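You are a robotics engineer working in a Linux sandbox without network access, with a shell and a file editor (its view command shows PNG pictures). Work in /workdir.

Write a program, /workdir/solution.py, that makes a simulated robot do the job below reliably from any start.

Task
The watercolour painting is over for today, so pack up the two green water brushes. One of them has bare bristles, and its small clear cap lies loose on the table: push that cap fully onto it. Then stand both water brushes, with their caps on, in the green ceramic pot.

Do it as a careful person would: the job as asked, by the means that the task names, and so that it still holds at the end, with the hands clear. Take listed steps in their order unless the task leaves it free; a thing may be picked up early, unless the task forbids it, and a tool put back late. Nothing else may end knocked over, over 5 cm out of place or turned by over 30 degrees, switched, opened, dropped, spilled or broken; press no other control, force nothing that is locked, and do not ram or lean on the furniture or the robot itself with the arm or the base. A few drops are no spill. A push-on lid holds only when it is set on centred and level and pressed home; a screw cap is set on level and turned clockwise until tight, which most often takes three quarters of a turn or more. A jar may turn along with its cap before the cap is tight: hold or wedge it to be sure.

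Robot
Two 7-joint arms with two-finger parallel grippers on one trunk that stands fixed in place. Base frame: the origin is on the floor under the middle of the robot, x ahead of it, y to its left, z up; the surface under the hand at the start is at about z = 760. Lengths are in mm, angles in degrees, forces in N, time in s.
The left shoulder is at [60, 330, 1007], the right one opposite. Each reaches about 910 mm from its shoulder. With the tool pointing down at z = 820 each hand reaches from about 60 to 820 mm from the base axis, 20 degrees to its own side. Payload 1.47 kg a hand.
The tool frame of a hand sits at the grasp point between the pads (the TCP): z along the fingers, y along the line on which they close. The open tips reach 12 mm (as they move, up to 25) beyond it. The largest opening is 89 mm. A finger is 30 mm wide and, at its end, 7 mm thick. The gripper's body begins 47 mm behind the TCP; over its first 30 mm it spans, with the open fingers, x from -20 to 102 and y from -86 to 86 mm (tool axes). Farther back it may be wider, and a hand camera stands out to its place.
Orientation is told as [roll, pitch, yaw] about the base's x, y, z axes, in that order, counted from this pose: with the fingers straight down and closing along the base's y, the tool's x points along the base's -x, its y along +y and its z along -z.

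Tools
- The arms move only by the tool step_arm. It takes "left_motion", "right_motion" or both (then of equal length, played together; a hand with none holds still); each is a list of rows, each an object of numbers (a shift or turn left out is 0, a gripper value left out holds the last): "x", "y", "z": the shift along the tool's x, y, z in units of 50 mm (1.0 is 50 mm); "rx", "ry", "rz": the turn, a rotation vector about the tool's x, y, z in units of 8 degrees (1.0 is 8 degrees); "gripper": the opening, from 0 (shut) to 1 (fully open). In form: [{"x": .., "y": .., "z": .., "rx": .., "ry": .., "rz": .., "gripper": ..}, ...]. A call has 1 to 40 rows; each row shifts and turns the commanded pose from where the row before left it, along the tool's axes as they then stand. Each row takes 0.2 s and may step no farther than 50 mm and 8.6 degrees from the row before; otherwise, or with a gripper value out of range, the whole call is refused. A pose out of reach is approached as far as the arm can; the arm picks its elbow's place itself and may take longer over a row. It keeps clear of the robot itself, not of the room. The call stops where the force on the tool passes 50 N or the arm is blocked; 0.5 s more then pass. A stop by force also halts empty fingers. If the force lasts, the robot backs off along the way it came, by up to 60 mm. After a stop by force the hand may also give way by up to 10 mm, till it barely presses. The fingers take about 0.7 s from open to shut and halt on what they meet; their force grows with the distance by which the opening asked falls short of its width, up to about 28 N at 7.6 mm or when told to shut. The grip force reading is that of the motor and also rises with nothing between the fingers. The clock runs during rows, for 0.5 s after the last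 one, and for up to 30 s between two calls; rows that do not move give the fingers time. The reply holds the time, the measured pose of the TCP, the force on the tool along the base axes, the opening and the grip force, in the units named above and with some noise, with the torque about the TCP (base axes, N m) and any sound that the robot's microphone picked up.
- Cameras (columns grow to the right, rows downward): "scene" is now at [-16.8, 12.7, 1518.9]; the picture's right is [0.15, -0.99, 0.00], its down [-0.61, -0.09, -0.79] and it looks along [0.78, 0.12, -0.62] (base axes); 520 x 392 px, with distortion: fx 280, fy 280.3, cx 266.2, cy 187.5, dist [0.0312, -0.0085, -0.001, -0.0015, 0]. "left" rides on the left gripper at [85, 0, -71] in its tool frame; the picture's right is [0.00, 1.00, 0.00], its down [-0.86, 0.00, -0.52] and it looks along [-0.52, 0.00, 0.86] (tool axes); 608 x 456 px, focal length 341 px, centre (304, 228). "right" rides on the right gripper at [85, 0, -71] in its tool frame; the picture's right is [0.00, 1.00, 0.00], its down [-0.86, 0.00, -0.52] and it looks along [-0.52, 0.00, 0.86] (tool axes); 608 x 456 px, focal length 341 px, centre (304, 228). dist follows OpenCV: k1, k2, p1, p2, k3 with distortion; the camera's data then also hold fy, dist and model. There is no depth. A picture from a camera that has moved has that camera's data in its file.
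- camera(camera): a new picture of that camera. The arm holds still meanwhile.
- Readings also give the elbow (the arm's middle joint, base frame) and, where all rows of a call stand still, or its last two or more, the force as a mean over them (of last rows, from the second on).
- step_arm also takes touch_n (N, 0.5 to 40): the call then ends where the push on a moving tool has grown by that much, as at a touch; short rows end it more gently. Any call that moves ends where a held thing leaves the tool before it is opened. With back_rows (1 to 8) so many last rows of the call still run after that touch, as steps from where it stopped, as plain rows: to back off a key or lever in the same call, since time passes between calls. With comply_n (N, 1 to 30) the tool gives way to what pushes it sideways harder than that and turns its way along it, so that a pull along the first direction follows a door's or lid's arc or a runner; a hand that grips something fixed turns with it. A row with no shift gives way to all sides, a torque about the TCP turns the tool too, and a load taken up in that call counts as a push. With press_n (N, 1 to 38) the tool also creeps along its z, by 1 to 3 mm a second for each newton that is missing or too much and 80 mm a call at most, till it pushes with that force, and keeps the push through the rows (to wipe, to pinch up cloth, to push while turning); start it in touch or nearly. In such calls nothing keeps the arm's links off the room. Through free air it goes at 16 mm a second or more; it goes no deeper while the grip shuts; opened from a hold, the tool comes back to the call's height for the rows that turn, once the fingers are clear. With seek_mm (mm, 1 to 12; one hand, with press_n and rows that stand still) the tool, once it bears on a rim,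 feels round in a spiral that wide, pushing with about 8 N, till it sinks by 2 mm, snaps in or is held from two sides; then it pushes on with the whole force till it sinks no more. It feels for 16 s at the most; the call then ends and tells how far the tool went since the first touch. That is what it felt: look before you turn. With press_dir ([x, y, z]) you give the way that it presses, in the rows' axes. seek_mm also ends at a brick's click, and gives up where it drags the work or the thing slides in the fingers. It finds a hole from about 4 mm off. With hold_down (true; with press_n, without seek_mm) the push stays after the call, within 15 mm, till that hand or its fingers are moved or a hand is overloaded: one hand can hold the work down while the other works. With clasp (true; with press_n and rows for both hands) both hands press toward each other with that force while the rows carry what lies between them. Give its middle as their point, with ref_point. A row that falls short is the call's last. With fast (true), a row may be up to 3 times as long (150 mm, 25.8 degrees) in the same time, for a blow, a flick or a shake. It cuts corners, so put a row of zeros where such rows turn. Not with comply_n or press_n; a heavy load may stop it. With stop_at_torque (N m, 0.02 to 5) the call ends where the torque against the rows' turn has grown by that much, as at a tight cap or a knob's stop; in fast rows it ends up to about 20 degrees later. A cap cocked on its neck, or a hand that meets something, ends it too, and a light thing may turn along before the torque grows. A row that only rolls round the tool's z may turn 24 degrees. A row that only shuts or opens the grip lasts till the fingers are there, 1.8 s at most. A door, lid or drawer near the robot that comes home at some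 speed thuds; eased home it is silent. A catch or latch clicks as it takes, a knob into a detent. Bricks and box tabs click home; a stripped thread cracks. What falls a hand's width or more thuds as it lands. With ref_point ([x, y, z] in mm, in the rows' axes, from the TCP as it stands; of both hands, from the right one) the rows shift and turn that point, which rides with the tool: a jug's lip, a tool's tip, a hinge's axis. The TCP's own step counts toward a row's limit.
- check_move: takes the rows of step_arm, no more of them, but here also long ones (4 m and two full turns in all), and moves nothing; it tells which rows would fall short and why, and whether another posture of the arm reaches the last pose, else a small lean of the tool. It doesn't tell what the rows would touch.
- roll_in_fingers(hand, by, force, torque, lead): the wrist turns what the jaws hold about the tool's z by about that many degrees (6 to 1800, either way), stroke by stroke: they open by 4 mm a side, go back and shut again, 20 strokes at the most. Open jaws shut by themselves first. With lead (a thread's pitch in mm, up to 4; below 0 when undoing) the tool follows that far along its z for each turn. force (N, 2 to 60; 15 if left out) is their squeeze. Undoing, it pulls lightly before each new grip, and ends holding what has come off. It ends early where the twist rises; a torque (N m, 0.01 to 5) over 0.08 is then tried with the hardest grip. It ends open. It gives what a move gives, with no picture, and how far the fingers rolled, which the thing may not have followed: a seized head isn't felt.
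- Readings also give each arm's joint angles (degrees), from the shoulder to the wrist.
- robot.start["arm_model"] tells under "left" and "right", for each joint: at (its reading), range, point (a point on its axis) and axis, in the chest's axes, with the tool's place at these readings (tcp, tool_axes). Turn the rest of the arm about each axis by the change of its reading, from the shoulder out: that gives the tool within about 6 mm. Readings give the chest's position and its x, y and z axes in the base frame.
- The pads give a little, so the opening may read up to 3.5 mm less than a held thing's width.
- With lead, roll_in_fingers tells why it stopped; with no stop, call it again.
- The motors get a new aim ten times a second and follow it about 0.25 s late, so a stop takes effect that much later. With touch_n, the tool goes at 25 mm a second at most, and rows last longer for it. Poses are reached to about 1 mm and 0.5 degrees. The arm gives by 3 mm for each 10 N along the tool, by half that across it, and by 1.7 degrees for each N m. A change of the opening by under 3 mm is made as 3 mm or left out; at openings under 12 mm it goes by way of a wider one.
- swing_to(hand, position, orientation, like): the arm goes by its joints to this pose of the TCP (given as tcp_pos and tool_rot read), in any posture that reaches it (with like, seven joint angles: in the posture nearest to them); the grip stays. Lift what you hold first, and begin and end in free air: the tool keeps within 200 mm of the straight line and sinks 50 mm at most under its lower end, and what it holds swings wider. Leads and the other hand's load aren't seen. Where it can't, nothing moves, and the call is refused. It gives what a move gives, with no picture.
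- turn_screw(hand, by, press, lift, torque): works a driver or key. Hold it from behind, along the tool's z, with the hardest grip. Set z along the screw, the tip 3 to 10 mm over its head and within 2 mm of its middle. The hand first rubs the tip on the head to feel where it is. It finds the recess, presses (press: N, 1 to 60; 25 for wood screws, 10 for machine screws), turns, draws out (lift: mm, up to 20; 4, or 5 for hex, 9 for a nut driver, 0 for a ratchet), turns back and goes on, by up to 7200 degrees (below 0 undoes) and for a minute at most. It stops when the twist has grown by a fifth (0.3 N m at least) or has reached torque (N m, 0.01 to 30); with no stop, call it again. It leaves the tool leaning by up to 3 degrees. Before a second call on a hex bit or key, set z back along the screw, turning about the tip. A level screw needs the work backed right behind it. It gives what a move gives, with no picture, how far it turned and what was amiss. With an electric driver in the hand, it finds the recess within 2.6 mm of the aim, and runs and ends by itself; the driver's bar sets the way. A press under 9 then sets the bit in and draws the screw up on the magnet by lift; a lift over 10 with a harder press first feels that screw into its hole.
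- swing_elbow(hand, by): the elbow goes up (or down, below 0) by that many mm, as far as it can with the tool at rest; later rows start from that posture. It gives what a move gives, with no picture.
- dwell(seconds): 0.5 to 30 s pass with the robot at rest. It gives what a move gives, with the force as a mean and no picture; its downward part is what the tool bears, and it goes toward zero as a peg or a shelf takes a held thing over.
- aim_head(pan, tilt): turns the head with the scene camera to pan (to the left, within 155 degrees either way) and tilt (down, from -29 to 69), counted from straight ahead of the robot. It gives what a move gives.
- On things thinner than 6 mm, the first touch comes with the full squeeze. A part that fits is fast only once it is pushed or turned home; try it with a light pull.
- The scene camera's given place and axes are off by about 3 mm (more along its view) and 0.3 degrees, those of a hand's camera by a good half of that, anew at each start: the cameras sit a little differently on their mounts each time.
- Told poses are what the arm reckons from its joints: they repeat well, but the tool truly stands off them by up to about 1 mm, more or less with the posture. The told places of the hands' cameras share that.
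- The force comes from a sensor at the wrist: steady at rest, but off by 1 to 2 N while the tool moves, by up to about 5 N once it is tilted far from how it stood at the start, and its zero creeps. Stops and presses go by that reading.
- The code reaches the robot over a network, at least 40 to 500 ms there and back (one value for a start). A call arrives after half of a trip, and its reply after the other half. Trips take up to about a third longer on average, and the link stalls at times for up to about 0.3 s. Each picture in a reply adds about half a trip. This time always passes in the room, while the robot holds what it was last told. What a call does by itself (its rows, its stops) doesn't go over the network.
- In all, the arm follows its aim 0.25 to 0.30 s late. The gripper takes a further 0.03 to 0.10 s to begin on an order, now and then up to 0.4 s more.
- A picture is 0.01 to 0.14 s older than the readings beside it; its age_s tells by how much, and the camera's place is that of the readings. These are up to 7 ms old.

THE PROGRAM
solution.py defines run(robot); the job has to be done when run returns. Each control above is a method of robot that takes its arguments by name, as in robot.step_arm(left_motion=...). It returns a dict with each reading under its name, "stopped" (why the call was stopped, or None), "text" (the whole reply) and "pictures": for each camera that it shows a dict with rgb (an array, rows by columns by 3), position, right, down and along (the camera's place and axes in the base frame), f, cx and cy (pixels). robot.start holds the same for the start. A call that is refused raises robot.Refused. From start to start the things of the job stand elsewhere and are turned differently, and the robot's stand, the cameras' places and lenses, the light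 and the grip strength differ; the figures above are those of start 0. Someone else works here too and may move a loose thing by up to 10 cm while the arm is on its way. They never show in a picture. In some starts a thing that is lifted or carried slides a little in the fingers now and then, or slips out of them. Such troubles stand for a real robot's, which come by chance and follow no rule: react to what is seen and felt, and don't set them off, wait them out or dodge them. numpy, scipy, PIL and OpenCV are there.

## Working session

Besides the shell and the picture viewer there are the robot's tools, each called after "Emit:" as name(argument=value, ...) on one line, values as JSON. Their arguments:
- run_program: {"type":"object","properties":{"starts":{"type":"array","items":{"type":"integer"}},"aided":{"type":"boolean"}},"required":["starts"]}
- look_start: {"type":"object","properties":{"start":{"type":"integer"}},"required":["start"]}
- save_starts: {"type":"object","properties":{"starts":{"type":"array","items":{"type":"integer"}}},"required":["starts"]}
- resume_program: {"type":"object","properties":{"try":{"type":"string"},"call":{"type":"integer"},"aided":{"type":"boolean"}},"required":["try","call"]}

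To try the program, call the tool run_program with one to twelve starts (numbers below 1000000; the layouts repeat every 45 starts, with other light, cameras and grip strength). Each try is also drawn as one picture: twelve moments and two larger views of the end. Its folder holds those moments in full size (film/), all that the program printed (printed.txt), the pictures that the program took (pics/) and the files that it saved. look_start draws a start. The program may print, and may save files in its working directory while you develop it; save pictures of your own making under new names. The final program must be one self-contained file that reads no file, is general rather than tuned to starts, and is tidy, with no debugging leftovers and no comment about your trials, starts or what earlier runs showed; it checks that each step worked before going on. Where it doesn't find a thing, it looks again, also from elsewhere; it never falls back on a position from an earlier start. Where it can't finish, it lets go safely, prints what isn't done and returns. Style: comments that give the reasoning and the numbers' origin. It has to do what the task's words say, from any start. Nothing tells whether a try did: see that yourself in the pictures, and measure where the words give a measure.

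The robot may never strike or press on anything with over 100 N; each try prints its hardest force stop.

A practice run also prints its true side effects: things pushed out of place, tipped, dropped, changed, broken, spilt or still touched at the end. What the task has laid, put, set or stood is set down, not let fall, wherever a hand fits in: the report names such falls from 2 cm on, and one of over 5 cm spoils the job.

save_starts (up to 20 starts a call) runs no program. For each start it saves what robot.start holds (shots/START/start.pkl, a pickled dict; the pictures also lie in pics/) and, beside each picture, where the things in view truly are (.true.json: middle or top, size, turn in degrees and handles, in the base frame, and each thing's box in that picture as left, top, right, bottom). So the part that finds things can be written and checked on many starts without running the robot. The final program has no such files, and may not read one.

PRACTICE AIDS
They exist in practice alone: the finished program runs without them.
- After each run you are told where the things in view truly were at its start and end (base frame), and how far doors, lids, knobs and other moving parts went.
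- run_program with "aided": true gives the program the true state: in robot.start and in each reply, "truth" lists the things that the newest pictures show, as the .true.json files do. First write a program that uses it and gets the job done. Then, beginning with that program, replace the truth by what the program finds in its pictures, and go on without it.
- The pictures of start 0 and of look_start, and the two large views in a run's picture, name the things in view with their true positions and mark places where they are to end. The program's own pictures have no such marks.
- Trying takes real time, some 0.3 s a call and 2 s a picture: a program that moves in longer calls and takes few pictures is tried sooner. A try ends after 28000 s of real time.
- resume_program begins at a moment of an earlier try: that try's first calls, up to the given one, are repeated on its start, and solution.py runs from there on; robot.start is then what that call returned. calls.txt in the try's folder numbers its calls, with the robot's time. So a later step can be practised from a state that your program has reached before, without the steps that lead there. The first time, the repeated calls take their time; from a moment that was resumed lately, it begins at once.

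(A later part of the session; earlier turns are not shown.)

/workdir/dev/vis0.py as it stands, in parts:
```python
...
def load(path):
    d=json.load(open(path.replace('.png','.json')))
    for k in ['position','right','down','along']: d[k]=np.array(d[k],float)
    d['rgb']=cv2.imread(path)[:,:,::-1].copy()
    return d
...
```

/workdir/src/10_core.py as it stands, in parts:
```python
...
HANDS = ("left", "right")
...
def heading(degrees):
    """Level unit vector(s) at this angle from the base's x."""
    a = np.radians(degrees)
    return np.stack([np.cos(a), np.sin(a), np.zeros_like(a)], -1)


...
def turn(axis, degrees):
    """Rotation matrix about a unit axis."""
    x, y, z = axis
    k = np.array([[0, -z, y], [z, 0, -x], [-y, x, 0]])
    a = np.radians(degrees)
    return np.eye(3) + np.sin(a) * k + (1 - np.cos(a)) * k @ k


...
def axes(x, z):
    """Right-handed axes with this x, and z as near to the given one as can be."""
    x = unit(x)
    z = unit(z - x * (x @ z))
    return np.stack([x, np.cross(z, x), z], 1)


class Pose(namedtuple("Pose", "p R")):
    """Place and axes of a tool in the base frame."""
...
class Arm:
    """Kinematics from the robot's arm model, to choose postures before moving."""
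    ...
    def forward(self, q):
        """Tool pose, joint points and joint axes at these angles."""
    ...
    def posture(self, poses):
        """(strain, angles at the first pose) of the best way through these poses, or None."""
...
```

Emit:
run_program(starts=[0,1,4,7,9,13], aided=true)

```text
start 0: the program crashed; ended at 6 s after 4 calls; force stops 0; side effects: none; picture: runs/011_start0/film.png
truly, at the start (base frame, mm): painting water brush middle [702.0, -232.0, 768.0], turned -179.0 degrees; spare water brush middle [755.0, 147.0, 768.0], turned -79.0 degrees; brush pot middle [544.0, 60.0, 810.0], turned 80.0 degrees; black gesso jar lid middle [719.0, 220.0, 814.0], turned 5.0 degrees; black ink pad lid middle [710.0, -770.0, 774.0], turned -94.0 degrees; black ink pad middle [710.0, -770.0, 767.0], turned -94.0 degrees; spare water brush cap middle [696.0, 135.0, 771.0], turned -79.0 degrees; white art board middle [710.0, -550.0, 761.0], turned -3.0 degrees; black gesso jar middle [719.0, 220.0, 789.0], turned 5.0 degrees; upper clip handle middle [762.0, 185.0, 770.0], turned to -0.0 degrees (shut 0.0, open 24.0); heat tool switch middle [769.0, 325.0, 804.0], slid to 0.0 (shut 0.0, open 8.0); wide letter clip middle [765.0, 181.0, 764.0], turned -142.0 degrees
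truly, at the end (base frame, mm): painting water brush middle [702.0, -232.0, 768.0], turned -179.0 degrees; brush pot top [544.0, 60.0, 767.0], turned 80.0 degrees; spare water brush middle [755.0, 147.0, 768.0], turned -79.0 degrees; brush pot middle [544.0, 60.0, 810.0], turned 80.0 degrees; black gesso jar lid middle [719.0, 220.0, 814.0], turned 5.0 degrees; black ink pad lid middle [710.0, -770.0, 774.0], turned -94.0 degrees; black ink pad middle [710.0, -770.0, 767.0], turned -94.0 degrees; black gesso jar middle [719.0, 220.0, 789.0], turned 5.0 degrees; spare water brush cap middle [696.0, 135.0, 771.0], turned -79.0 degrees; white art board middle [710.0, -550.0, 761.0], turned -3.0 degrees; heat tool switch middle [769.0, 325.0, 804.0], slid to 0.0 (shut 0.0, open 8.0); upper clip handle middle [762.0, 185.0, 770.0], turned to -0.0 degrees (shut 0.0, open 24.0); wide letter clip middle [765.0, 181.0, 764.0], turned -142.0 degrees; heat tool middle [772.0, 361.0, 782.0], turned 86.0 degrees
truly, parts that move: upper clip handle turns from 0 (shut) to 24 (open) degrees: -0 at the start, -0 to -0 on the way, -0 at the end; heat tool switch slides from 0 (shut) to 8 (open) mm: 0 at the start, 0 to 0 on the way, 0 at the end
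Traceback (most recent call last):
  File "solution.py", line 222, in run
    for h in HANDS: pair(h,nadir(540,220*SIDE[h],450,0),'survey',50,True)
                    ~~~~^^^^^^^^^^^^^^^^^^^^^^^^^^^^^^^^^^^^^^^^^^^^^^^^^
  File "solution.py", line 219, in pair
    g.line(h,pose.shifted(y*b/2)); pic(h,tag+'b')
                                   ~~~^^^^^^^^^^^
  File "solution.py", line 213, in pic
    if 'centre' in t and t['name'] in T and np.linalg.norm(np.subtract(t['centre'],T[t['name']]['centre']))>4 and t['centre'][2]<T[t['name']]['centre'][2]+15: print('MOVED',tag,t['name'],T[t['name']]['centre'],t['centre'],T[t['name']].get('yaw'),t.get('yaw'),t.get('tilt'))
                                                                                   ~~~~~~~~~~~~^^^^^^^^^^
KeyError: 'centre'

start 1: the program crashed; ended at 11 s after 6 calls; force stops 0; side effects: none; picture: runs/011_start1/film.png
truly, at the start (base frame, mm): painting water brush middle [602.0, -132.0, 768.0], turned -179.0 degrees; spare water brush middle [655.0, 247.0, 768.0], turned -79.0 degrees; brush pot middle [452.0, -49.0, 810.0], turned 114.0 degrees; quarter sheet of kitchen paper middle [675.0, -295.0, 760.0], its own corners [[613.0, -248.0, 760.0], [628.0, -357.0, 760.0], [737.0, -342.0, 760.0], [722.0, -233.0, 760.0]], 100% lying open; stamped watercolour card middle [617.0, 41.0, 760.0], its own corners [[534.0, 137.0, 760.0], [543.0, -81.0, 760.0], [672.0, -75.0, 760.0], [744.0, 146.0, 760.0]], 100% lying open; black gesso jar lid middle [619.0, 320.0, 814.0], turned 5.0 degrees; spare water brush cap middle [596.0, 235.0, 771.0], turned -79.0 degrees; black gesso jar middle [619.0, 320.0, 789.0], turned 5.0 degrees; black disc magnet middle [778.0, -157.0, 770.0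], turned -84.0 degrees; black disc magnet middle [779.0, -137.0, 770.0], turned -98.0 degrees; black disc magnet middle [780.0, -175.0, 770.0], turned -87.0 degrees; black disc magnet middle [796.0, -154.0, 770.0], turned -102.0 degrees; black disc magnet middle [797.0, -137.0, 770.0], turned -70.0 degrees; black disc magnet middle [798.0, -172.0, 770.0], turned -85.0 degrees; upper clip handle middle [662.0, 285.0, 770.0], turned to -0.0 degrees (shut 0.0, open 24.0); rinse water jar middle [800.0, -285.0, 807.0], turned -90.0 degrees
truly, at the end (base frame, mm): painting water brush middle [602.0, -132.0, 768.0], turned -179.0 degrees; brush pot top [452.0, -49.0, 767.0], turned 114.0 degrees; spare water brush middle [655.0, 247.0, 768.0], turned -79.0 degrees; black gesso jar lid middle [619.0, 320.0, 814.0], turned 5.0 degrees; brush pot middle [452.0, -49.0, 810.0], turned 114.0 degrees; spare water brush cap middle [596.0, 235.0, 771.0], turned -79.0 degrees; black gesso jar middle [619.0, 320.0, 789.0], turned 5.0 degrees; upper clip handle middle [662.0, 285.0, 770.0], turned to -0.0 degrees (shut 0.0, open 24.0); matte medium cap middle [794.0, 268.0, 863.0], turned -38.0 degrees; wide letter clip middle [665.0, 281.0, 764.0], turned -142.0 degrees; stamped watercolour card middle [617.0, 41.0, 760.0], its own corners [[534.0, 137.0, 760.0], [543.0, -81.0, 760.0], [672.0, -75.0, 760.0], [744.0, 146.0, 760.0]], 100% lying open; painting water brush cap middle [700.0, 230.0, 765.0], turned -112.0 degrees; quarter sheet of kitchen paper middle [675.0, -295.0, 760.0], its own corners [[613.0, -248.0, 760.0], [628.0, -357.0, 760.0], [737.0, -342.0, 760.0], [722.0, -233.0, 760.0]], 100% lying open; heat tool switch middle [669.0, 425.0, 804.0], slid to 0.0 (shut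 0.0, open 8.0); matte medium bottle middle [794.0, 268.0, 814.0], turned -38.0 degrees; black disc magnet middle [780.0, -175.0, 770.0], turned -87.0 degrees
truly, parts that move: upper clip handle turns from 0 (shut) to 24 (open) degrees: -0 at the start, -0 to -0 on the way, -0 at the end; heat tool switch slides from 0 (shut) to 8 (open) mm: 0 at the start, 0 to 0 on the way, 0 at the end
MOVED surveya black disc magnet [798.0, -172.0, 770.0] [778.0, -157.0, 770.0] -85.0 -84.0 0
MOVED surveya black disc magnet [778.0, -157.0, 770.0] [779.0, -137.0, 770.0] -84.0 -98.0 0
MOVED surveya black disc magnet [779.0, -137.0, 770.0] [780.0, -175.0, 770.0] -98.0 -87.0 0
MOVED surveya black disc magnet [780.0, -175.0, 770.0] [796.0, -154.0, 770.0] -87.0 -102.0 0
MOVED surveya black disc magnet [796.0, -154.0, 770.0] [797.0, -137.0, 770.0] -102.0 -70.0 0
MOVED surveya black disc magnet [797.0, -137.0, 770.0] [798.0, -172.0, 770.0] -70.0 -85.0 0
MOVED surveyb black disc magnet [798.0, -172.0, 770.0] [778.0, -157.0, 770.0] -85.0 -84.0 0
MOVED surveyb black disc magnet [778.0, -157.0, 770.0] [779.0, -137.0, 770.0] -84.0 -98.0 0
MOVED surveyb black disc magnet [779.0, -137.0, 770.0] [780.0, -175.0, 770.0] -98.0 -87.0 0
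MOVED surveyb black disc magnet [780.0, -175.0, 770.0] [796.0, -154.0, 770.0] -87.0 -102.0 0
MOVED surveyb black disc magnet [796.0, -154.0, 770.0] [797.0, -137.0, 770.0] -102.0 -70.0 0
MOVED surveyb black disc magnet [797.0, -137.0, 770.0] [798.0, -172.0, 770.0] -70.0 -85.0 0
Traceback (most recent call last):
  File "solution.py", line 222, in run
    for h in HANDS: pair(h,nadir(540,220*SIDE[h],450,0),'survey',50,True)
                    ~~~~^^^^^^^^^^^^^^^^^^^^^^^^^^^^^^^^^^^^^^^^^^^^^^^^^
  File "solution.py", line 218, in pair
    (g.swing(h,[pose.shifted(-y*b/2)]) if sw else g.line(h,pose.shifted(-y*b/2))); pic(h,tag+'a')
                                                                                   ~~~^^^^^^^^^^^
  File "solution.py", line 213, in pic
    if 'centre' in t and t['name'] in T and np.linalg.norm(np.subtract(t['centre'],T[t['name']]['centre']))>4 and t['centre'][2]<T[t['name']]['centre'][2]+15: print('MOVED',tag,t['name'],T[t['name']]['centre'],t['centre'],T[t['name']].get('yaw'),t.get('yaw'),t.get('tilt'))
                                                                                   ~~~~~~~~~~~~^^^^^^^^^^
KeyError: 'centre'

start 4: the program crashed; ended at 5 s after 2 calls; force stops 0; side effects: none; picture: runs/011_start4/film.png
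truly, at the start (base frame, mm): painting water brush middle [652.0, -132.0, 768.0], turned -179.0 degrees; spare water brush middle [705.0, 247.0, 768.0], turned -79.0 degrees; brush pot middle [514.0, 195.0, 810.0], turned 81.0 degrees; black gesso jar lid middle [669.0, 320.0, 814.0], turned 5.0 degrees; spare water brush cap middle [646.0, 235.0, 771.0], turned -79.0 degrees; black gesso jar middle [669.0, 320.0, 789.0], turned 5.0 degrees; upper clip handle middle [712.0, 285.0, 770.0], turned to -0.0 degrees (shut 0.0, open 24.0); wide letter clip middle [715.0, 281.0, 764.0], turned -142.0 degrees; painting water brush cap middle [750.0, 230.0, 765.0], turned -112.0 degrees; stamped watercolour card middle [667.0, 42.0, 760.0], its own corners [[584.0, 137.0, 760.0], [593.0, -80.0, 760.0], [722.0, -74.0, 760.0], [794.0, 146.0, 760.0]], 100% lying open; white art board middle [660.0, -450.0, 761.0], turned -3.0 degrees; black ink pad lid middle [660.0, -670.0, 774.0], turned -94.0 degrees; heat tool middle [721.0, 461.0, 782.0], turned 86.0 degrees; black ink pad middle [660.0, -670.0, 767.0], turned -94.0 degrees; matte medium cap middle [844.0, 269.0, 863.0], turned -38.0 degrees
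truly, at the end (base frame, mm): painting water brush middle [652.0, -132.0, 768.0], turned -179.0 degrees; brush pot top [514.0, 195.0, 767.0], turned 81.0 degrees; spare water brush middle [705.0, 247.0, 768.0], turned -79.0 degrees; brush pot middle [514.0, 195.0, 810.0], turned 81.0 degrees; black gesso jar lid middle [669.0, 320.0, 814.0], turned 5.0 degrees; spare water brush cap middle [646.0, 235.0, 771.0], turned -79.0 degrees; black gesso jar middle [669.0, 320.0, 789.0], turned 5.0 degrees; upper clip handle middle [712.0, 285.0, 770.0], turned to -0.0 degrees (shut 0.0, open 24.0); wide letter clip middle [715.0, 281.0, 764.0], turned -142.0 degrees; heat tool switch middle [719.0, 425.0, 804.0], slid to 0.0 (shut 0.0, open 8.0); white art board middle [660.0, -450.0, 761.0], turned -3.0 degrees; black ink pad lid middle [660.0, -670.0, 774.0], turned -94.0 degrees; matte medium cap middle [844.0, 269.0, 863.0], turned -38.0 degrees; painting water brush cap middle [750.0, 230.0, 765.0], turned -112.0 degrees; black ink pad middle [660.0, -670.0, 767.0], turned -94.0 degrees; stamped watercolour card middle [667.0, 42.0, 760.0], its own corners [[584.0, 137.0, 760.0], [593.0, -80.0, 760.0], [722.0, -74.0, 760.0], [794.0, 146.0, 760.0]], 100% lying open
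truly, parts that move: upper clip handle turns from 0 (shut) to 24 (open) degrees: -0 at the start, -0 to -0 on the way, -0 at the end; heat tool switch slides from 0 (shut) to 8 (open) mm: 0 at the start, 0 to 0 on the way, 0 at the end
Traceback (most recent call last):
  File "solution.py", line 222, in run
    for h in HANDS: pair(h,nadir(540,220*SIDE[h],450,0),'survey',50,True)
                    ~~~~^^^^^^^^^^^^^^^^^^^^^^^^^^^^^^^^^^^^^^^^^^^^^^^^^
  File "solution.py", line 218, in pair
    (g.swing(h,[pose.shifted(-y*b/2)]) if sw else g.line(h,pose.shifted(-y*b/2))); pic(h,tag+'a')
                                                                                   ~~~^^^^^^^^^^^
  File "solution.py", line 213, in pic
    if 'centre' in t and t['name'] in T and np.linalg.norm(np.subtract(t['centre'],T[t['name']]['centre']))>4 and t['centre'][2]<T[t['name']]['centre'][2]+15: print('MOVED',tag,t['name'],T[t['name']]['centre'],t['centre'],T[t['name']].get('yaw'),t.get('yaw'),t.get('tilt'))
                                                                                   ~~~~~~~~~~~~^^^^^^^^^^
KeyError: 'centre'

start 7: the program crashed; ended at 11 s after 6 calls; force stops 0; side effects: none; picture: runs/011_start7/film.png
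truly, at the start (base frame, mm): painting water brush middle [652.0, -182.0, 768.0], turned -179.0 degrees; spare water brush middle [705.0, 197.0, 768.0], turned -79.0 degrees; brush pot middle [332.0, 180.0, 810.0], turned -97.0 degrees; black gesso jar lid middle [669.0, 270.0, 814.0], turned 5.0 degrees; black gesso jar middle [669.0, 270.0, 789.0], turned 5.0 degrees; spare water brush cap middle [646.0, 185.0, 771.0], turned -79.0 degrees; heat tool switch middle [719.0, 375.0, 804.0], slid to 0.0 (shut 0.0, open 8.0); stamped watercolour card middle [667.0, -9.0, 760.0], its own corners [[584.0, 87.0, 760.0], [593.0, -131.0, 760.0], [722.0, -125.0, 760.0], [794.0, 96.0, 760.0]], 100% lying open; upper clip handle middle [712.0, 235.0, 770.0], turned to -0.0 degrees (shut 0.0, open 24.0); heat tool middle [722.0, 411.0, 782.0], turned 86.0 degrees; wide letter clip middle [715.0, 231.0, 764.0], turned -142.0 degrees; flat gesso brush middle [659.0, 534.0, 765.0], turned -2.0 degrees; painting water brush cap middle [750.0, 180.0, 765.0], turned -112.0 degrees; heat tool cord middle [695.0, 540.0, 767.0]; quarter sheet of kitchen paper middle [725.0, -345.0, 760.0], its own corners [[663.0, -298.0, 760.0], [678.0, -407.0, 760.0], [787.0, -392.0, 760.0], [772.0, -283.0, 760.0]], 100% lying open; matte medium cap middle [844.0, 218.0, 863.0], turned -38.0 degrees
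truly, at the end (base frame, mm): painting water brush middle [652.0, -182.0, 768.0], turned -179.0 degrees; brush pot top [332.0, 180.0, 767.0], turned -97.0 degrees; spare water brush middle [705.0, 197.0, 768.0], turned -79.0 degrees; black gesso jar lid middle [669.0, 270.0, 814.0], turned 5.0 degrees; brush pot middle [332.0, 180.0, 810.0], turned -97.0 degrees; spare water brush cap middle [646.0, 185.0, 771.0], turned -79.0 degrees; black gesso jar middle [669.0, 270.0, 789.0], turned 5.0 degrees; upper clip handle middle [712.0, 235.0, 770.0], turned to -0.0 degrees (shut 0.0, open 24.0); wide letter clip middle [715.0, 231.0, 764.0], turned -142.0 degrees; heat tool switch middle [719.0, 375.0, 804.0], slid to 0.0 (shut 0.0, open 8.0); painting water brush cap middle [750.0, 180.0, 765.0], turned -112.0 degrees; stamped watercolour card middle [667.0, -9.0, 760.0], its own corners [[584.0, 87.0, 760.0], [593.0, -131.0, 760.0], [722.0, -125.0, 760.0], [794.0, 96.0, 760.0]], 100% lying open; quarter sheet of kitchen paper middle [725.0, -345.0, 760.0], its own corners [[663.0, -298.0, 760.0], [678.0, -407.0, 760.0], [787.0, -392.0, 760.0], [772.0, -283.0, 760.0]], 100% lying open; heat tool middle [722.0, 411.0, 782.0], turned 86.0 degrees
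truly, parts that move: heat tool switch slides from 0 (shut) to 8 (open) mm: 0 at the start, 0 to 0 on the way, 0 at the end; upper clip handle turns from 0 (shut) to 24 (open) degrees: -0 at the start, -0 to -0 on the way, -0 at the end
Traceback (most recent call last):
  File "solution.py", line 222, in run
    for h in HANDS: pair(h,nadir(540,220*SIDE[h],450,0),'survey',50,True)
                    ~~~~^^^^^^^^^^^^^^^^^^^^^^^^^^^^^^^^^^^^^^^^^^^^^^^^^
  File "solution.py", line 218, in pair
    (g.swing(h,[pose.shifted(-y*b/2)]) if sw else g.line(h,pose.shifted(-y*b/2))); pic(h,tag+'a')
                                                                                   ~~~^^^^^^^^^^^
  File "solution.py", line 213, in pic
    if 'centre' in t and t['name'] in T and np.linalg.norm(np.subtract(t['centre'],T[t['name']]['centre']))>4 and t['centre'][2]<T[t['name']]['centre'][2]+15: print('MOVED',tag,t['name'],T[t['name']]['centre'],t['centre'],T[t['name']].get('yaw'),t.get('yaw'),t.get('tilt'))
                                                                                   ~~~~~~~~~~~~^^^^^^^^^^
KeyError: 'centre'

start 9: the program crashed; ended at 44 s after 41 calls; force stops 0; side effects: water brush is still touched; water brush cap is still touched; picture: runs/011_start9/film.png
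truly, at the start (base frame, mm): painting water brush middle [602.0, -182.0, 768.0], turned -179.0 degrees; spare water brush middle [655.0, 197.0, 768.0], turned -79.0 degrees; brush pot middle [278.0, 157.0, 810.0], turned -128.0 degrees; black gesso jar lid middle [619.0, 270.0, 814.0], turned 5.0 degrees; spare water brush cap middle [596.0, 185.0, 771.0], turned -79.0 degrees; black gesso jar middle [619.0, 270.0, 789.0], turned 5.0 degrees; upper clip handle middle [662.0, 235.0, 770.0], turned to -0.0 degrees (shut 0.0, open 24.0); wide letter clip middle [665.0, 231.0, 764.0], turned -142.0 degrees; white art board middle [610.0, -500.0, 761.0], turned -3.0 degrees; painting water brush cap middle [700.0, 180.0, 765.0], turned -112.0 degrees; black ink pad lid middle [610.0, -720.0, 774.0], turned -94.0 degrees; black ink pad middle [610.0, -720.0, 767.0], turned -94.0 degrees; stamped watercolour card middle [617.0, -9.0, 760.0], its own corners [[534.0, 87.0, 760.0], [543.0, -131.0, 760.0], [672.0, -125.0, 760.0], [744.0, 96.0, 760.0]], 100% lying open; matte medium cap middle [794.0, 218.0, 863.0], turned -38.0 degrees; heat tool middle [672.0, 411.0, 782.0], turned 86.0 degrees; matte medium bottle middle [794.0, 218.0, 814.0], turned -38.0 degrees
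truly, at the end (base frame, mm): painting water brush middle [602.0, -182.0, 908.0], turned 180.0 degrees; spare water brush middle [655.0, 197.0, 768.0], turned -77.0 degrees; painting water brush cap middle [701.0, 179.0, 900.0], turned -112.0 degrees; matte medium cap middle [794.0, 218.0, 863.0], turned -38.0 degrees; matte medium bottle middle [794.0, 218.0, 814.0], turned -38.0 degrees; black gesso jar lid middle [619.0, 270.0, 814.0], turned 5.0 degrees; upper clip handle middle [662.0, 235.0, 770.0], turned to -0.0 degrees (shut 0.0, open 24.0); wide letter clip middle [665.0, 231.0, 764.0], turned -142.0 degrees; spare water brush cap middle [596.0, 183.0, 771.0], turned -77.0 degrees; black gesso jar middle [619.0, 270.0, 789.0], turned 5.0 degrees; journal cover middle [833.0, 315.0, 786.0], turned to -0.0 degrees (shut 0.0, open 189.0); heat tool switch middle [669.0, 375.0, 804.0], slid to 0.0 (shut 0.0, open 8.0); black disc magnet middle [778.0, -207.0, 770.0], turned -84.0 degrees; black disc magnet middle [779.0, -187.0, 770.0], turned -98.0 degrees; quarter sheet of kitchen paper middle [675.0, -345.0, 760.0], its own corners [[613.0, -298.0, 760.0], [628.0, -407.0, 760.0], [737.0, -392.0, 760.0], [722.0, -283.0, 760.0]], 100% lying open; black disc magnet middle [780.0, -225.0, 770.0], turned -87.0 degrees
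truly, parts that move: upper clip handle turns from 0 (shut) to 24 (open) degrees: -0 at the start, -0 to -0 on the way, -0 at the end; heat tool switch slides from 0 (shut) to 8 (open) mm: 0 at the start, 0 to 0 on the way, 0 at the end; journal cover turns from 0 (shut) to 189 (open) degrees: -0 at the start, -0 to -0 on the way, -0 at the end
25.0, 770.0] -84.0 -87.0 0
MOVED lookPb black disc magnet [780.0, -225.0, 770.0] [778.0, -207.0, 770.0] -87.0 -84.0 0
MOVED lookPb black disc magnet [778.0, -207.0, 770.0] [779.0, -187.0, 770.0] -84.0 -98.0 0
MOVED lookPb black disc magnet [779.0, -187.0, 770.0] [780.0, -225.0, 770.0] -98.0 -87.0 0
MOVED aboveP black disc magnet [780.0, -225.0, 770.0] [778.0, -207.0, 770.0] -87.0 -84.0 0
MOVED aboveP black disc magnet [778.0, -207.0, 770.0] [779.0, -187.0, 770.0] -84.0 -98.0 0
MOVED aboveP black disc magnet [779.0, -187.0, 770.0] [780.0, -225.0, 770.0] -98.0 -87.0 0
heldP0 28.8 [ 9.7  0.6 17.1] (180.0, 87) 19.5 28.3
MOVED heldP1 black disc magnet [780.0, -225.0, 770.0] [778.0, -207.0, 770.0] -87.0 -84.0 0
MOVED heldP1 black disc magnet [778.0, -207.0, 770.0] [779.0, -187.0, 770.0] -84.0 -98.0 0
MOVED heldP1 black disc magnet [779.0, -187.0, 770.0] [780.0, -225.0, 770.0] -98.0 -87.0 0
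heldP1 30.7 [ 9.8  0.3 17. ] (180.0, 87) 19.5 28.1
lean 0
MOVED aboveC black disc magnet [780.0, -225.0, 770.0] [778.0, -207.0, 770.0] -87.0 -84.0 0
MOVED aboveC black disc magnet [778.0, -207.0, 770.0] [779.0, -187.0, 770.0] -84.0 -98.0 0
MOVED aboveC black disc magnet [779.0, -187.0, 770.0] [780.0, -225.0, 770.0] -98.0 -87.0 0
MOVED midC black disc magnet [780.0, -225.0, 770.0] [778.0, -207.0, 770.0] -87.0 -84.0 0
heldC0 41.7 [-4.8 -0.1 22. ] (-112.0, 93) 12.3 27.8
MOVED heldC1 black disc magnet [778.0, -207.0, 770.0] [779.0, -187.0, 770.0] -84.0 -98.0 0
MOVED heldC1 black disc magnet [779.0, -187.0, 770.0] [780.0, -225.0, 770.0] -98.0 -87.0 0
heldC1 43.5 [-4.2 -0.1 22. ] (-112.0, 93) 12.3 28.0
Traceback (most recent call last):
  File "solution.py", line 260, in run
    g.swing('right',[PR]); rel('right',P,'ownP')
    ~~~~~~~^^^^^^^^^^^^^^
  File "solution.py", line 192, in swing
    r=s.call('swing_to',hand=h,position=g.p.tolist(),orientation=Rotation.from_matrix(g.R@TOOL_DOWN).as_euler('xyz',degrees=True).tolist(),like=o[1].tolist())
  File "solution.py", line 177, in call
    r=getattr(s.robot,name)(**k); s.state.update(r)
Refused: it found no way there; nothing moved

start 13: the program crashed; ended at 12 s after 6 calls; force stops 0; side effects: none; picture: runs/011_start13/film.png
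truly, at the start (base frame, mm): painting water brush middle [652.0, -232.0, 768.0], turned -179.0 degrees; brush pot top [585.0, -58.0, 767.0], turned 116.0 degrees; spare water brush middle [705.0, 147.0, 768.0], turned -79.0 degrees; black gesso jar lid middle [669.0, 220.0, 814.0], turned 5.0 degrees; black gesso jar middle [669.0, 220.0, 789.0], turned 5.0 degrees; spare water brush cap middle [646.0, 135.0, 771.0], turned -79.0 degrees; brush pot middle [585.0, -58.0, 810.0], turned 116.0 degrees; upper clip handle middle [712.0, 185.0, 770.0], turned to -0.0 degrees (shut 0.0, open 24.0); wide letter clip middle [715.0, 181.0, 764.0], turned -142.0 degrees; heat tool switch middle [719.0, 325.0, 804.0], slid to 0.0 (shut 0.0, open 8.0); heat tool middle [722.0, 361.0, 782.0], turned 86.0 degrees; painting water brush cap middle [750.0, 130.0, 765.0], turned -112.0 degrees; stamped watercolour card middle [667.0, -59.0, 760.0], its own corners [[584.0, 37.0, 760.0], [593.0, -181.0, 760.0], [722.0, -175.0, 760.0], [794.0, 46.0, 760.0]], 100% lying open; matte medium cap middle [844.0, 168.0, 863.0], turned -38.0 degrees; matte medium bottle middle [844.0, 168.0, 814.0], turned -38.0 degrees; flat gesso brush middle [659.0, 484.0, 765.0], turned -2.0 degrees
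truly, at the end (base frame, mm): painting water brush middle [652.0, -232.0, 768.0], turned -179.0 degrees; brush pot top [585.0, -58.0, 767.0], turned 116.0 degrees; spare water brush middle [705.0, 147.0, 768.0], turned -79.0 degrees; black gesso jar lid middle [669.0, 220.0, 814.0], turned 5.0 degrees; brush pot middle [585.0, -58.0, 810.0], turned 116.0 degrees; black gesso jar middle [669.0, 220.0, 789.0], turned 5.0 degrees; spare water brush cap middle [646.0, 135.0, 771.0], turned -79.0 degrees; heat tool switch middle [719.0, 325.0, 804.0], slid to 0.0 (shut 0.0, open 8.0); upper clip handle middle [712.0, 185.0, 770.0], turned to -0.0 degrees (shut 0.0, open 24.0); wide letter clip middle [715.0, 181.0, 764.0], turned -142.0 degrees; stamped watercolour card middle [667.0, -59.0, 760.0], its own corners [[584.0, 37.0, 760.0], [593.0, -181.0, 760.0], [722.0, -175.0, 760.0], [794.0, 46.0, 760.0]], 100% lying open; matte medium cap middle [844.0, 168.0, 863.0], turned -38.0 degrees; heat tool middle [722.0, 361.0, 782.0], turned 86.0 degrees; painting water brush cap middle [750.0, 130.0, 765.0], turned -112.0 degrees
truly, parts that move: upper clip handle turns from 0 (shut) to 24 (open) degrees: -0 at the start, -0 to -0 on the way, -0 at the end; heat tool switch slides from 0 (shut) to 8 (open) mm: 0 at the start, 0 to 0 on the way, 0 at the end
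Traceback (most recent call last):
  File "solution.py", line 222, in run
    for h in HANDS: pair(h,nadir(540,220*SIDE[h],450,0),'survey',50,True)
                    ~~~~^^^^^^^^^^^^^^^^^^^^^^^^^^^^^^^^^^^^^^^^^^^^^^^^^
  File "solution.py", line 218, in pair
    (g.swing(h,[pose.shifted(-y*b/2)]) if sw else g.line(h,pose.shifted(-y*b/2))); pic(h,tag+'a')
                                                                                   ~~~^^^^^^^^^^^
  File "solution.py", line 213, in pic
    if 'centre' in t and t['name'] in T and np.linalg.norm(np.subtract(t['centre'],T[t['name']]['centre']))>4 and t['centre'][2]<T[t['name']]['centre'][2]+15: print('MOVED',tag,t['name'],T[t['name']]['centre'],t['centre'],T[t['name']].get('yaw'),t.get('yaw'),t.get('tilt'))
                                                                                   ~~~~~~~~~~~~^^^^^^^^^^
KeyError: 'centre'
```

```bash
cd /workdir; cat src/10_core.py dev/rig0.py > /tmp/m.py; cat > /tmp/a.py <<'E'
exec(open('/tmp/m.py').read())
np.set_printoptions(precision=0,suppress=True,linewidth=170)
st=pickle.load(open('/workdir/shots/9/start.pkl','rb'))
log=pickle.load(open('/workdir/runs/011_start9/log.pkl','rb'))
A={h:Arm(st,h) for h in HANDS}
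now=Pose(*log[-1]['poses']['right']); q0=A['right'].posture([now])[1]
M=np.array([480,0,940.]); a=heading(165.)
Rr=turn(a,-45)@axes(a,-Z); PR=Pose(M-Rr@[52,0,17.6],Rr)
q1=A['right'].posture([PR])[1]; print(q0,q1)
for t in np.linspace(0,1,7): p=A['right'].forward(q0+t*(q1-q0))[0]; print(p.p,p.R[:,2]*100)
import time;t0=time.time()
for M in [(460,0,900),(460,-150,900),(460,150,900)]:
  for az in [45,90,135]:
   for r1,r2 in [(45,-45),(20,-70),(0,-90),(-45,45),(-70,20),(-90,0)]:
    a=heading(float(az)); Rr=turn(a,r1)@axes(a,-Z); Rl=turn(a,r2)@axes(-a,-Z)
    u=A['right'].posture([Pose(M-Rr@[52,0,17.6],Rr)]); v=A['left'].posture([Pose(M-Rl@[14,0,18],Rl)])
    if u and v and max(u[0],v[0])<1.3: print(M,az,r1,r2,Rr[:,2]*100,round(u[0],1),u[1],round(v[0],1),v[1])
print(time.time()-t0)
E
python3 /tmp/a.py
```

```text
[ 13.  19.   1.  99.  -0.  62. -77.] [   5.   27.   10.   97. -128.  -46.   -7.]
[ 602. -192.  925.] [  -0.    0. -100.]
[ 687. -214.  956.] [ 37. -16. -92.]
[ 743. -185. 1001.] [ 67. -12. -74.]
[ 752. -119. 1031.] [ 82.  10. -57.]
[ 710.  -49. 1030.] [ 77.  39. -50.]
[627. -10. 997.] [ 54.  63. -56.]
[527. -25. 952.] [ 18.  68. -71.]
(460, 0, 900) 45 -70 20 [ 66. -66. -34.] 0.5 [ 65.  25.   4. 114. -61.  90.  53.] 0.1 [ 30.  31.  12.  82.  -7.  88. -92.]
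(460, 0, 900) 45 -90 0 [ 71. -71.  -0.] 0.5 [ 75.  38.  -4. 108. -66. 103.  58.] 0.1 [ 22.  13.  17. 110.  -4.  58. -94.]
(460, 0, 900) 90 45 -45 [-71.   0. -71.] 0.1 [ 20.  45.   8.  65.  14. 111. -62.] 0.9 [ 27.  -2.  19. 138. -75.  32.  20.]
(460, 0, 900) 90 -45 45 [ 71.  -0. -71.] 1.1 [ 22.  -7.  19. 144. -77.  27.  19.] 0.1 [ 23.  50.   9.  57.  16. 113. -58.]
(460, 0, 900) 135 20 -70 [-24. -24. -94.] 0.1 [ 27.  32.  11.  81.  -8.  88. -95.] 0.4 [ 70.  30.  -4. 106. -59.  88.  49.]
(460, 0, 900) 135 0 -90 [   0.    0. -100.] 0.1 [ 20.  14.  15. 109.  -4.  58. -98.] 0.6 [ 80.  43. -12. 100. -64.  99.  53.]
(460, -150, 900) 45 -90 0 [ 71. -71.  -0.] 0.7 [ 58.  21.   5. 138. -74.  98.  70.] 0.2 [ 35.  34.  19.  80. -11.  68. -80.]
(460, -150, 900) 90 45 -45 [-71.   0. -71.] 0.0 [ 10.  33.   3.  83.   8. 108. -78.] 0.5 [ 66.  19.  -7. 112. -61.  41.  15.]
(460, -150, 900) 90 20 -70 [-34.   0. -94.] 0.0 [ 13.  10.   2. 111.   5.  78. -77.] 1.2 [ 55.  25.  14. 116. -97.  65.  46.]
(460, -150, 900) 135 45 -45 [-50. -50. -71.] 0.2 [  22.   41.    7.   72.  -17.  111. -106.] 0.2 [ 69.  44.  -4.  70. -39.  86.  31.]
(460, -150, 900) 135 20 -70 [-24. -24. -94.] 0.2 [  15.   17.    8.  103.  -10.   80. -108.] 0.4 [ 79.  59. -12.  59. -50. 100.  33.]
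(460, -150, 900) 135 0 -90 [   0.    0. -100.] 0.3 [   8.    1.   10.  124.   -0.   55. -117.] 0.7 [ 84.  74. -20.  47. -57. 109.  30.]
(460, 150, 900) 45 -45 45 [ 50. -50. -71.] 0.2 [ 66.  36.   2.  83. -42.  85.  36.] 0.2 [  24.   38.    9.   76.  -15.  111. -102.]
(460, 150, 900) 45 -70 20 [ 66. -66. -34.] 0.4 [ 78.  50.  -5.  73. -54. 100.  40.] 0.2 [  18.   14.    9.  106.   -8.   79. -105.]
(460, 150, 900) 45 -90 0 [ 71. -71.  -0.] 0.5 [ 84.  63. -13.  65. -60. 109.  39.] 0.2 [  11.   -2.   12.  127.    0.   54. -113.]
(460, 150, 900) 90 -45 45 [ 71.  -0. -71.] 0.6 [ 58.  14.  -1. 119. -66.  40.  18.] 0.0 [ 12.  35.   4.  80.  10. 108. -74.]
(460, 150, 900) 90 -70 20 [ 94.  -0. -34.] 1.3 [ 52.  19.  15. 123. -99.  64.  49.] 0.0 [ 16.  12.   3. 109.   6.  78. -73.]
(460, 150, 900) 135 0 -90 [   0.    0. -100.] 0.1 [ 32.  33.  18.  81. -10.  68. -84.] 0.7 [ 65.  25.  -4. 131. -74.  95.  66.]
1.4338531494140625
```

```bash
cd /workdir && ls && cat src/10_core.py && cat dev/rig0.py
```

```text
dev
list.py
pics
runs
shots
solution.py
src
start0
v.png
v2.png
v3.png
import itertools
from collections import namedtuple

import cv2
import numpy as np
from scipy.spatial.transform import Rotation

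HANDS = ("left", "right")
SIDE = {"left": 1.0, "right": -1.0}
OTHER = {"left": "right", "right": "left"}
X, Y, Z = np.eye(3)
TABLE = 760.0  # height of the table top, from the robot's description


class Trouble(Exception):
    """A step did not work; the job is taken up again from a fresh look."""


# ---------------------------------------------------------------- geometry

TOOL_DOWN = np.diag([-1.0, 1.0, -1.0])  # the pose that the robot calls [0, 0, 0]


def unit(v):
    return v / np.linalg.norm(v, axis=-1, keepdims=True)


def heading(degrees):
    """Level unit vector(s) at this angle from the base's x."""
    a = np.radians(degrees)
    return np.stack([np.cos(a), np.sin(a), np.zeros_like(a)], -1)


def bearing(v):
    return float(np.degrees(np.arctan2(v[1], v[0])))


def turn(axis, degrees):
    """Rotation matrix about a unit axis."""
    x, y, z = axis
    k = np.array([[0, -z, y], [z, 0, -x], [-y, x, 0]])
    a = np.radians(degrees)
    return np.eye(3) + np.sin(a) * k + (1 - np.cos(a)) * k @ k


def rotation_vector(matrix):
    return Rotation.from_matrix(matrix).as_rotvec(degrees=True)


def axes(x, z):
    """Right-handed axes with this x, and z as near to the given one as can be."""
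    x = unit(x)
    z = unit(z - x * (x @ z))
    return np.stack([x, np.cross(z, x), z], 1)


class Pose(namedtuple("Pose", "p R")):
    """Place and axes of a tool in the base frame."""

    def to_base(self, points):
        return self.p + np.asarray(points) @ self.R.T

    def to_tool(self, points):
        return (np.asarray(points) - self.p) @ self.R

    def shifted(self, by):
        return Pose(self.p + by, self.R)


class Rod(namedtuple("Rod", "start way")):
    """Axis of a brush (from its tail to its tip) or a cap (from its mouth inward)."""

    def at(self, s):
        return self.start + np.multiply.outer(s, self.way)

    def in_tool(self, pose):
        return Rod(pose.to_tool(self.start), self.way @ pose.R)

    def in_base(self, pose):
        return Rod(pose.to_base(self.start), pose.R @ self.way)


# -------------------------------------------------------------- kinematics

class Arm:
    """Kinematics from the robot's arm model, to choose postures before moving."""

    def __init__(self, start, hand):
        model = start["arm_model"][hand]
        chest = Pose(np.array(start["chest position"]), np.array(start["chest axes"]).T)
        self.at = np.array(model["at"])
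        self.points = chest.to_base(model["point"])
        self.axes = unit(np.array(model["axis"]) @ chest.R.T)
        self.tool = Pose(chest.to_base(model["tcp"]), chest.R @ np.array(model["tool_axes"]).T)
        # Plans keep 12 degrees from every stop, and the elbow 28 from straight,
        # so that short straight moves from a planned posture still succeed.
        self.low, self.high = (np.array(model["range"]) + [12, -12]).T
        self.low[3] = 28

    def forward(self, q):
        """Tool pose, joint points and joint axes at these angles."""
        R, t, points, axes_now = np.eye(3), np.zeros(3), [], []
        for point, axis, angle in zip(self.points, self.axes, q - self.at):
            points.append(R @ point + t)
            axes_now.append(R @ axis)
            step = turn(axis, angle)
            t, R = t + R @ (point - step @ point), R @ step
        return Pose(R @ self.tool.p + t, R @ self.tool.R), np.array(points), np.array(axes_now)

    def solve(self, goal, q):
        """Joint angles near q that reach the goal (damped least squares), or None."""
        q = np.clip(q, self.low, self.high)
        for _ in range(30):
            pose, points, axes_now = self.forward(q)
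            # 200 mm weigh as much as one radian.
            error = np.r_[(goal.p - pose.p) / 200, np.radians(rotation_vector(goal.R @ pose.R.T))]
            if np.linalg.norm(error) < 2e-3:
                return q
            jacobian = np.vstack([np.cross(axes_now, pose.p - points).T / 200, axes_now.T])
            for _ in range(2):
                step = jacobian.T @ np.linalg.solve(jacobian @ jacobian.T + 1e-3 * np.eye(6), error)
                jacobian[:, ((q <= self.low) & (step < 0)) | ((q >= self.high) & (step > 0))] = 0
            step *= 0.5 / max(0.5, np.abs(step).max())
            q = np.clip(q + np.degrees(step), self.low, self.high)
        return None

    @staticmethod
    def strain(q):
        """Low with the elbow up, the wrist not in line and the last joint off its stops."""
        return ((q[2] / 60) ** 2 + (q[4] / 90) ** 2 + (q[6] / 150) ** 6
                + 2 * np.exp(-(q[5] / 18) ** 2) + np.exp((28 - q[3]) / 12) + (q[5] < 0))

    def posture(self, poses):
        """(strain, angles at the first pose) of the best way through these poses, or None."""
        options = []
        for wrist in ((0, 60, -100), (0, 60, 0), (0, 60, 100), (70, 50, 0), (-70, 50, 0)):
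            path = [np.array([0, 30, 0, 95, *wrist], float)]
            for pose in poses:
                q = self.solve(pose, path[-1])
                if q is None or (len(path) > 1 and np.abs(q - path[-1]).max() > 70):
                    break
                path.append(q)
            else:
                options.append((max(map(self.strain, path[1:])), path[1]))
        return min(options, key=lambda option: option[0], default=None)


# ----------------------------------------------------------------- pictures

class View:
    """A hand camera's picture with its geometry."""

    def __init__(self, picture):
        self.rgb = np.asarray(picture["rgb"])
        self.eye = np.array(picture["position"], float)
        self.R = np.stack([picture[k] for k in ("right", "down", "along")], 1).astype(float)
        self.f = float(picture["f"])
        # OpenCV counts from the middle of the first pixel, the robot from its corner.
        self.centre = np.array([picture["cx"], picture["cy"]]) - 0.5

    def project(self, points):
        d = (points - self.eye) @ self.R
        return self.centre + self.f * d[..., :2] / np.maximum(d[..., 2:], 1.0)

    def rays(self, pixels):
        d = (np.asarray(pixels, float) - self.centre) / self.f
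        return np.concatenate([d, np.ones_like(d[..., :1])], -1) @ self.R.T

    def onto_level(self, pixels, z):
        rays = self.rays(pixels)
        return self.eye + rays * (z - self.eye[2]) / rays[..., 2:]
import pickle
class Rig:
    def __init__(s,robot):
        s.robot=robot; s.state=dict(robot.start); s.arms={h:Arm(robot.start,h) for h in HANDS}; s.log=[]
    def call(s,name,**k):
        r=getattr(s.robot,name)(**k); s.state.update(r)
        if r.get('stopped') and 'as much as was asked' not in r['stopped']: print('STOP',r['time'],r['stopped'])
        if r.get('heard'): print('HEARD',r['time'],r['heard'])
        return r
    def pose(s,h): return Pose(np.array(s.state[h+'_tcp_pos']),Rotation.from_euler('xyz',s.state[h+'_tool_rot'],degrees=True).as_matrix()@TOOL_DOWN)
    def rows(s,h,goal,step=40,n=None):
        now=s.pose(h); w=rotation_vector(now.R.T@goal.R); d=goal.p-now.p
        n=n or max(1,int(np.ceil(max(np.linalg.norm(d)/step,np.linalg.norm(w)/8))))
        return [dict(zip(['x','y','z','rx','ry','rz'],map(float,[*(d@now.R@Rotation.from_rotvec(w*i/n,degrees=True).as_matrix()/n/50),*(w/n/8)]))) for i in range(n)]
    def line(s,h,goal,step=40,**k):
        return s.call('step_arm',**{h+'_motion':s.rows(h,goal,step)+[{}]},**k)
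    def grip(s,h,w): s.call('step_arm',**{h+'_motion':[{'gripper':w/89}]}); return s.state[h+'_gripper_width']
    def swing(s,h,poses):
        o=s.arms[h].posture(poses); assert o is not None,(h,poses)
        g=poses[0]
        r=s.call('swing_to',hand=h,position=g.p.tolist(),orientation=Rotation.from_matrix(g.R@TOOL_DOWN).as_euler('xyz',degrees=True).tolist(),like=o[1].tolist())
        return r
    def pic(s,h,tag):
        r=s.call('camera',camera=h)
        s.log.append(dict(tag=tag,hand=h,pic=r['pictures'][h],truth=r.get('truth'),poses={k:tuple(s.pose(k)) for k in HANDS},width={k:s.state[k+'_gripper_width'] for k in HANDS}))
        pickle.dump(s.log,open('log.pkl','wb'))
        return r
def nadir(x,y,H,az):
    f=heading(az); R=axes(f*np.cos(np.radians(31))+Z*np.sin(np.radians(31)),-Z)
    return Pose(np.array([x,y,TABLE+H])-R@[85,0,-71],R)
def tr(r,name):
    return next((t for t in r['truth'] if t['name']==name),None)
def tax(t):
    a=np.radians(t['yaw']-90);k=np.radians(t['tilt'])
    return np.array([np.cos(a)*np.sin(k),np.sin(a)*np.sin(k),np.cos(k)])
```

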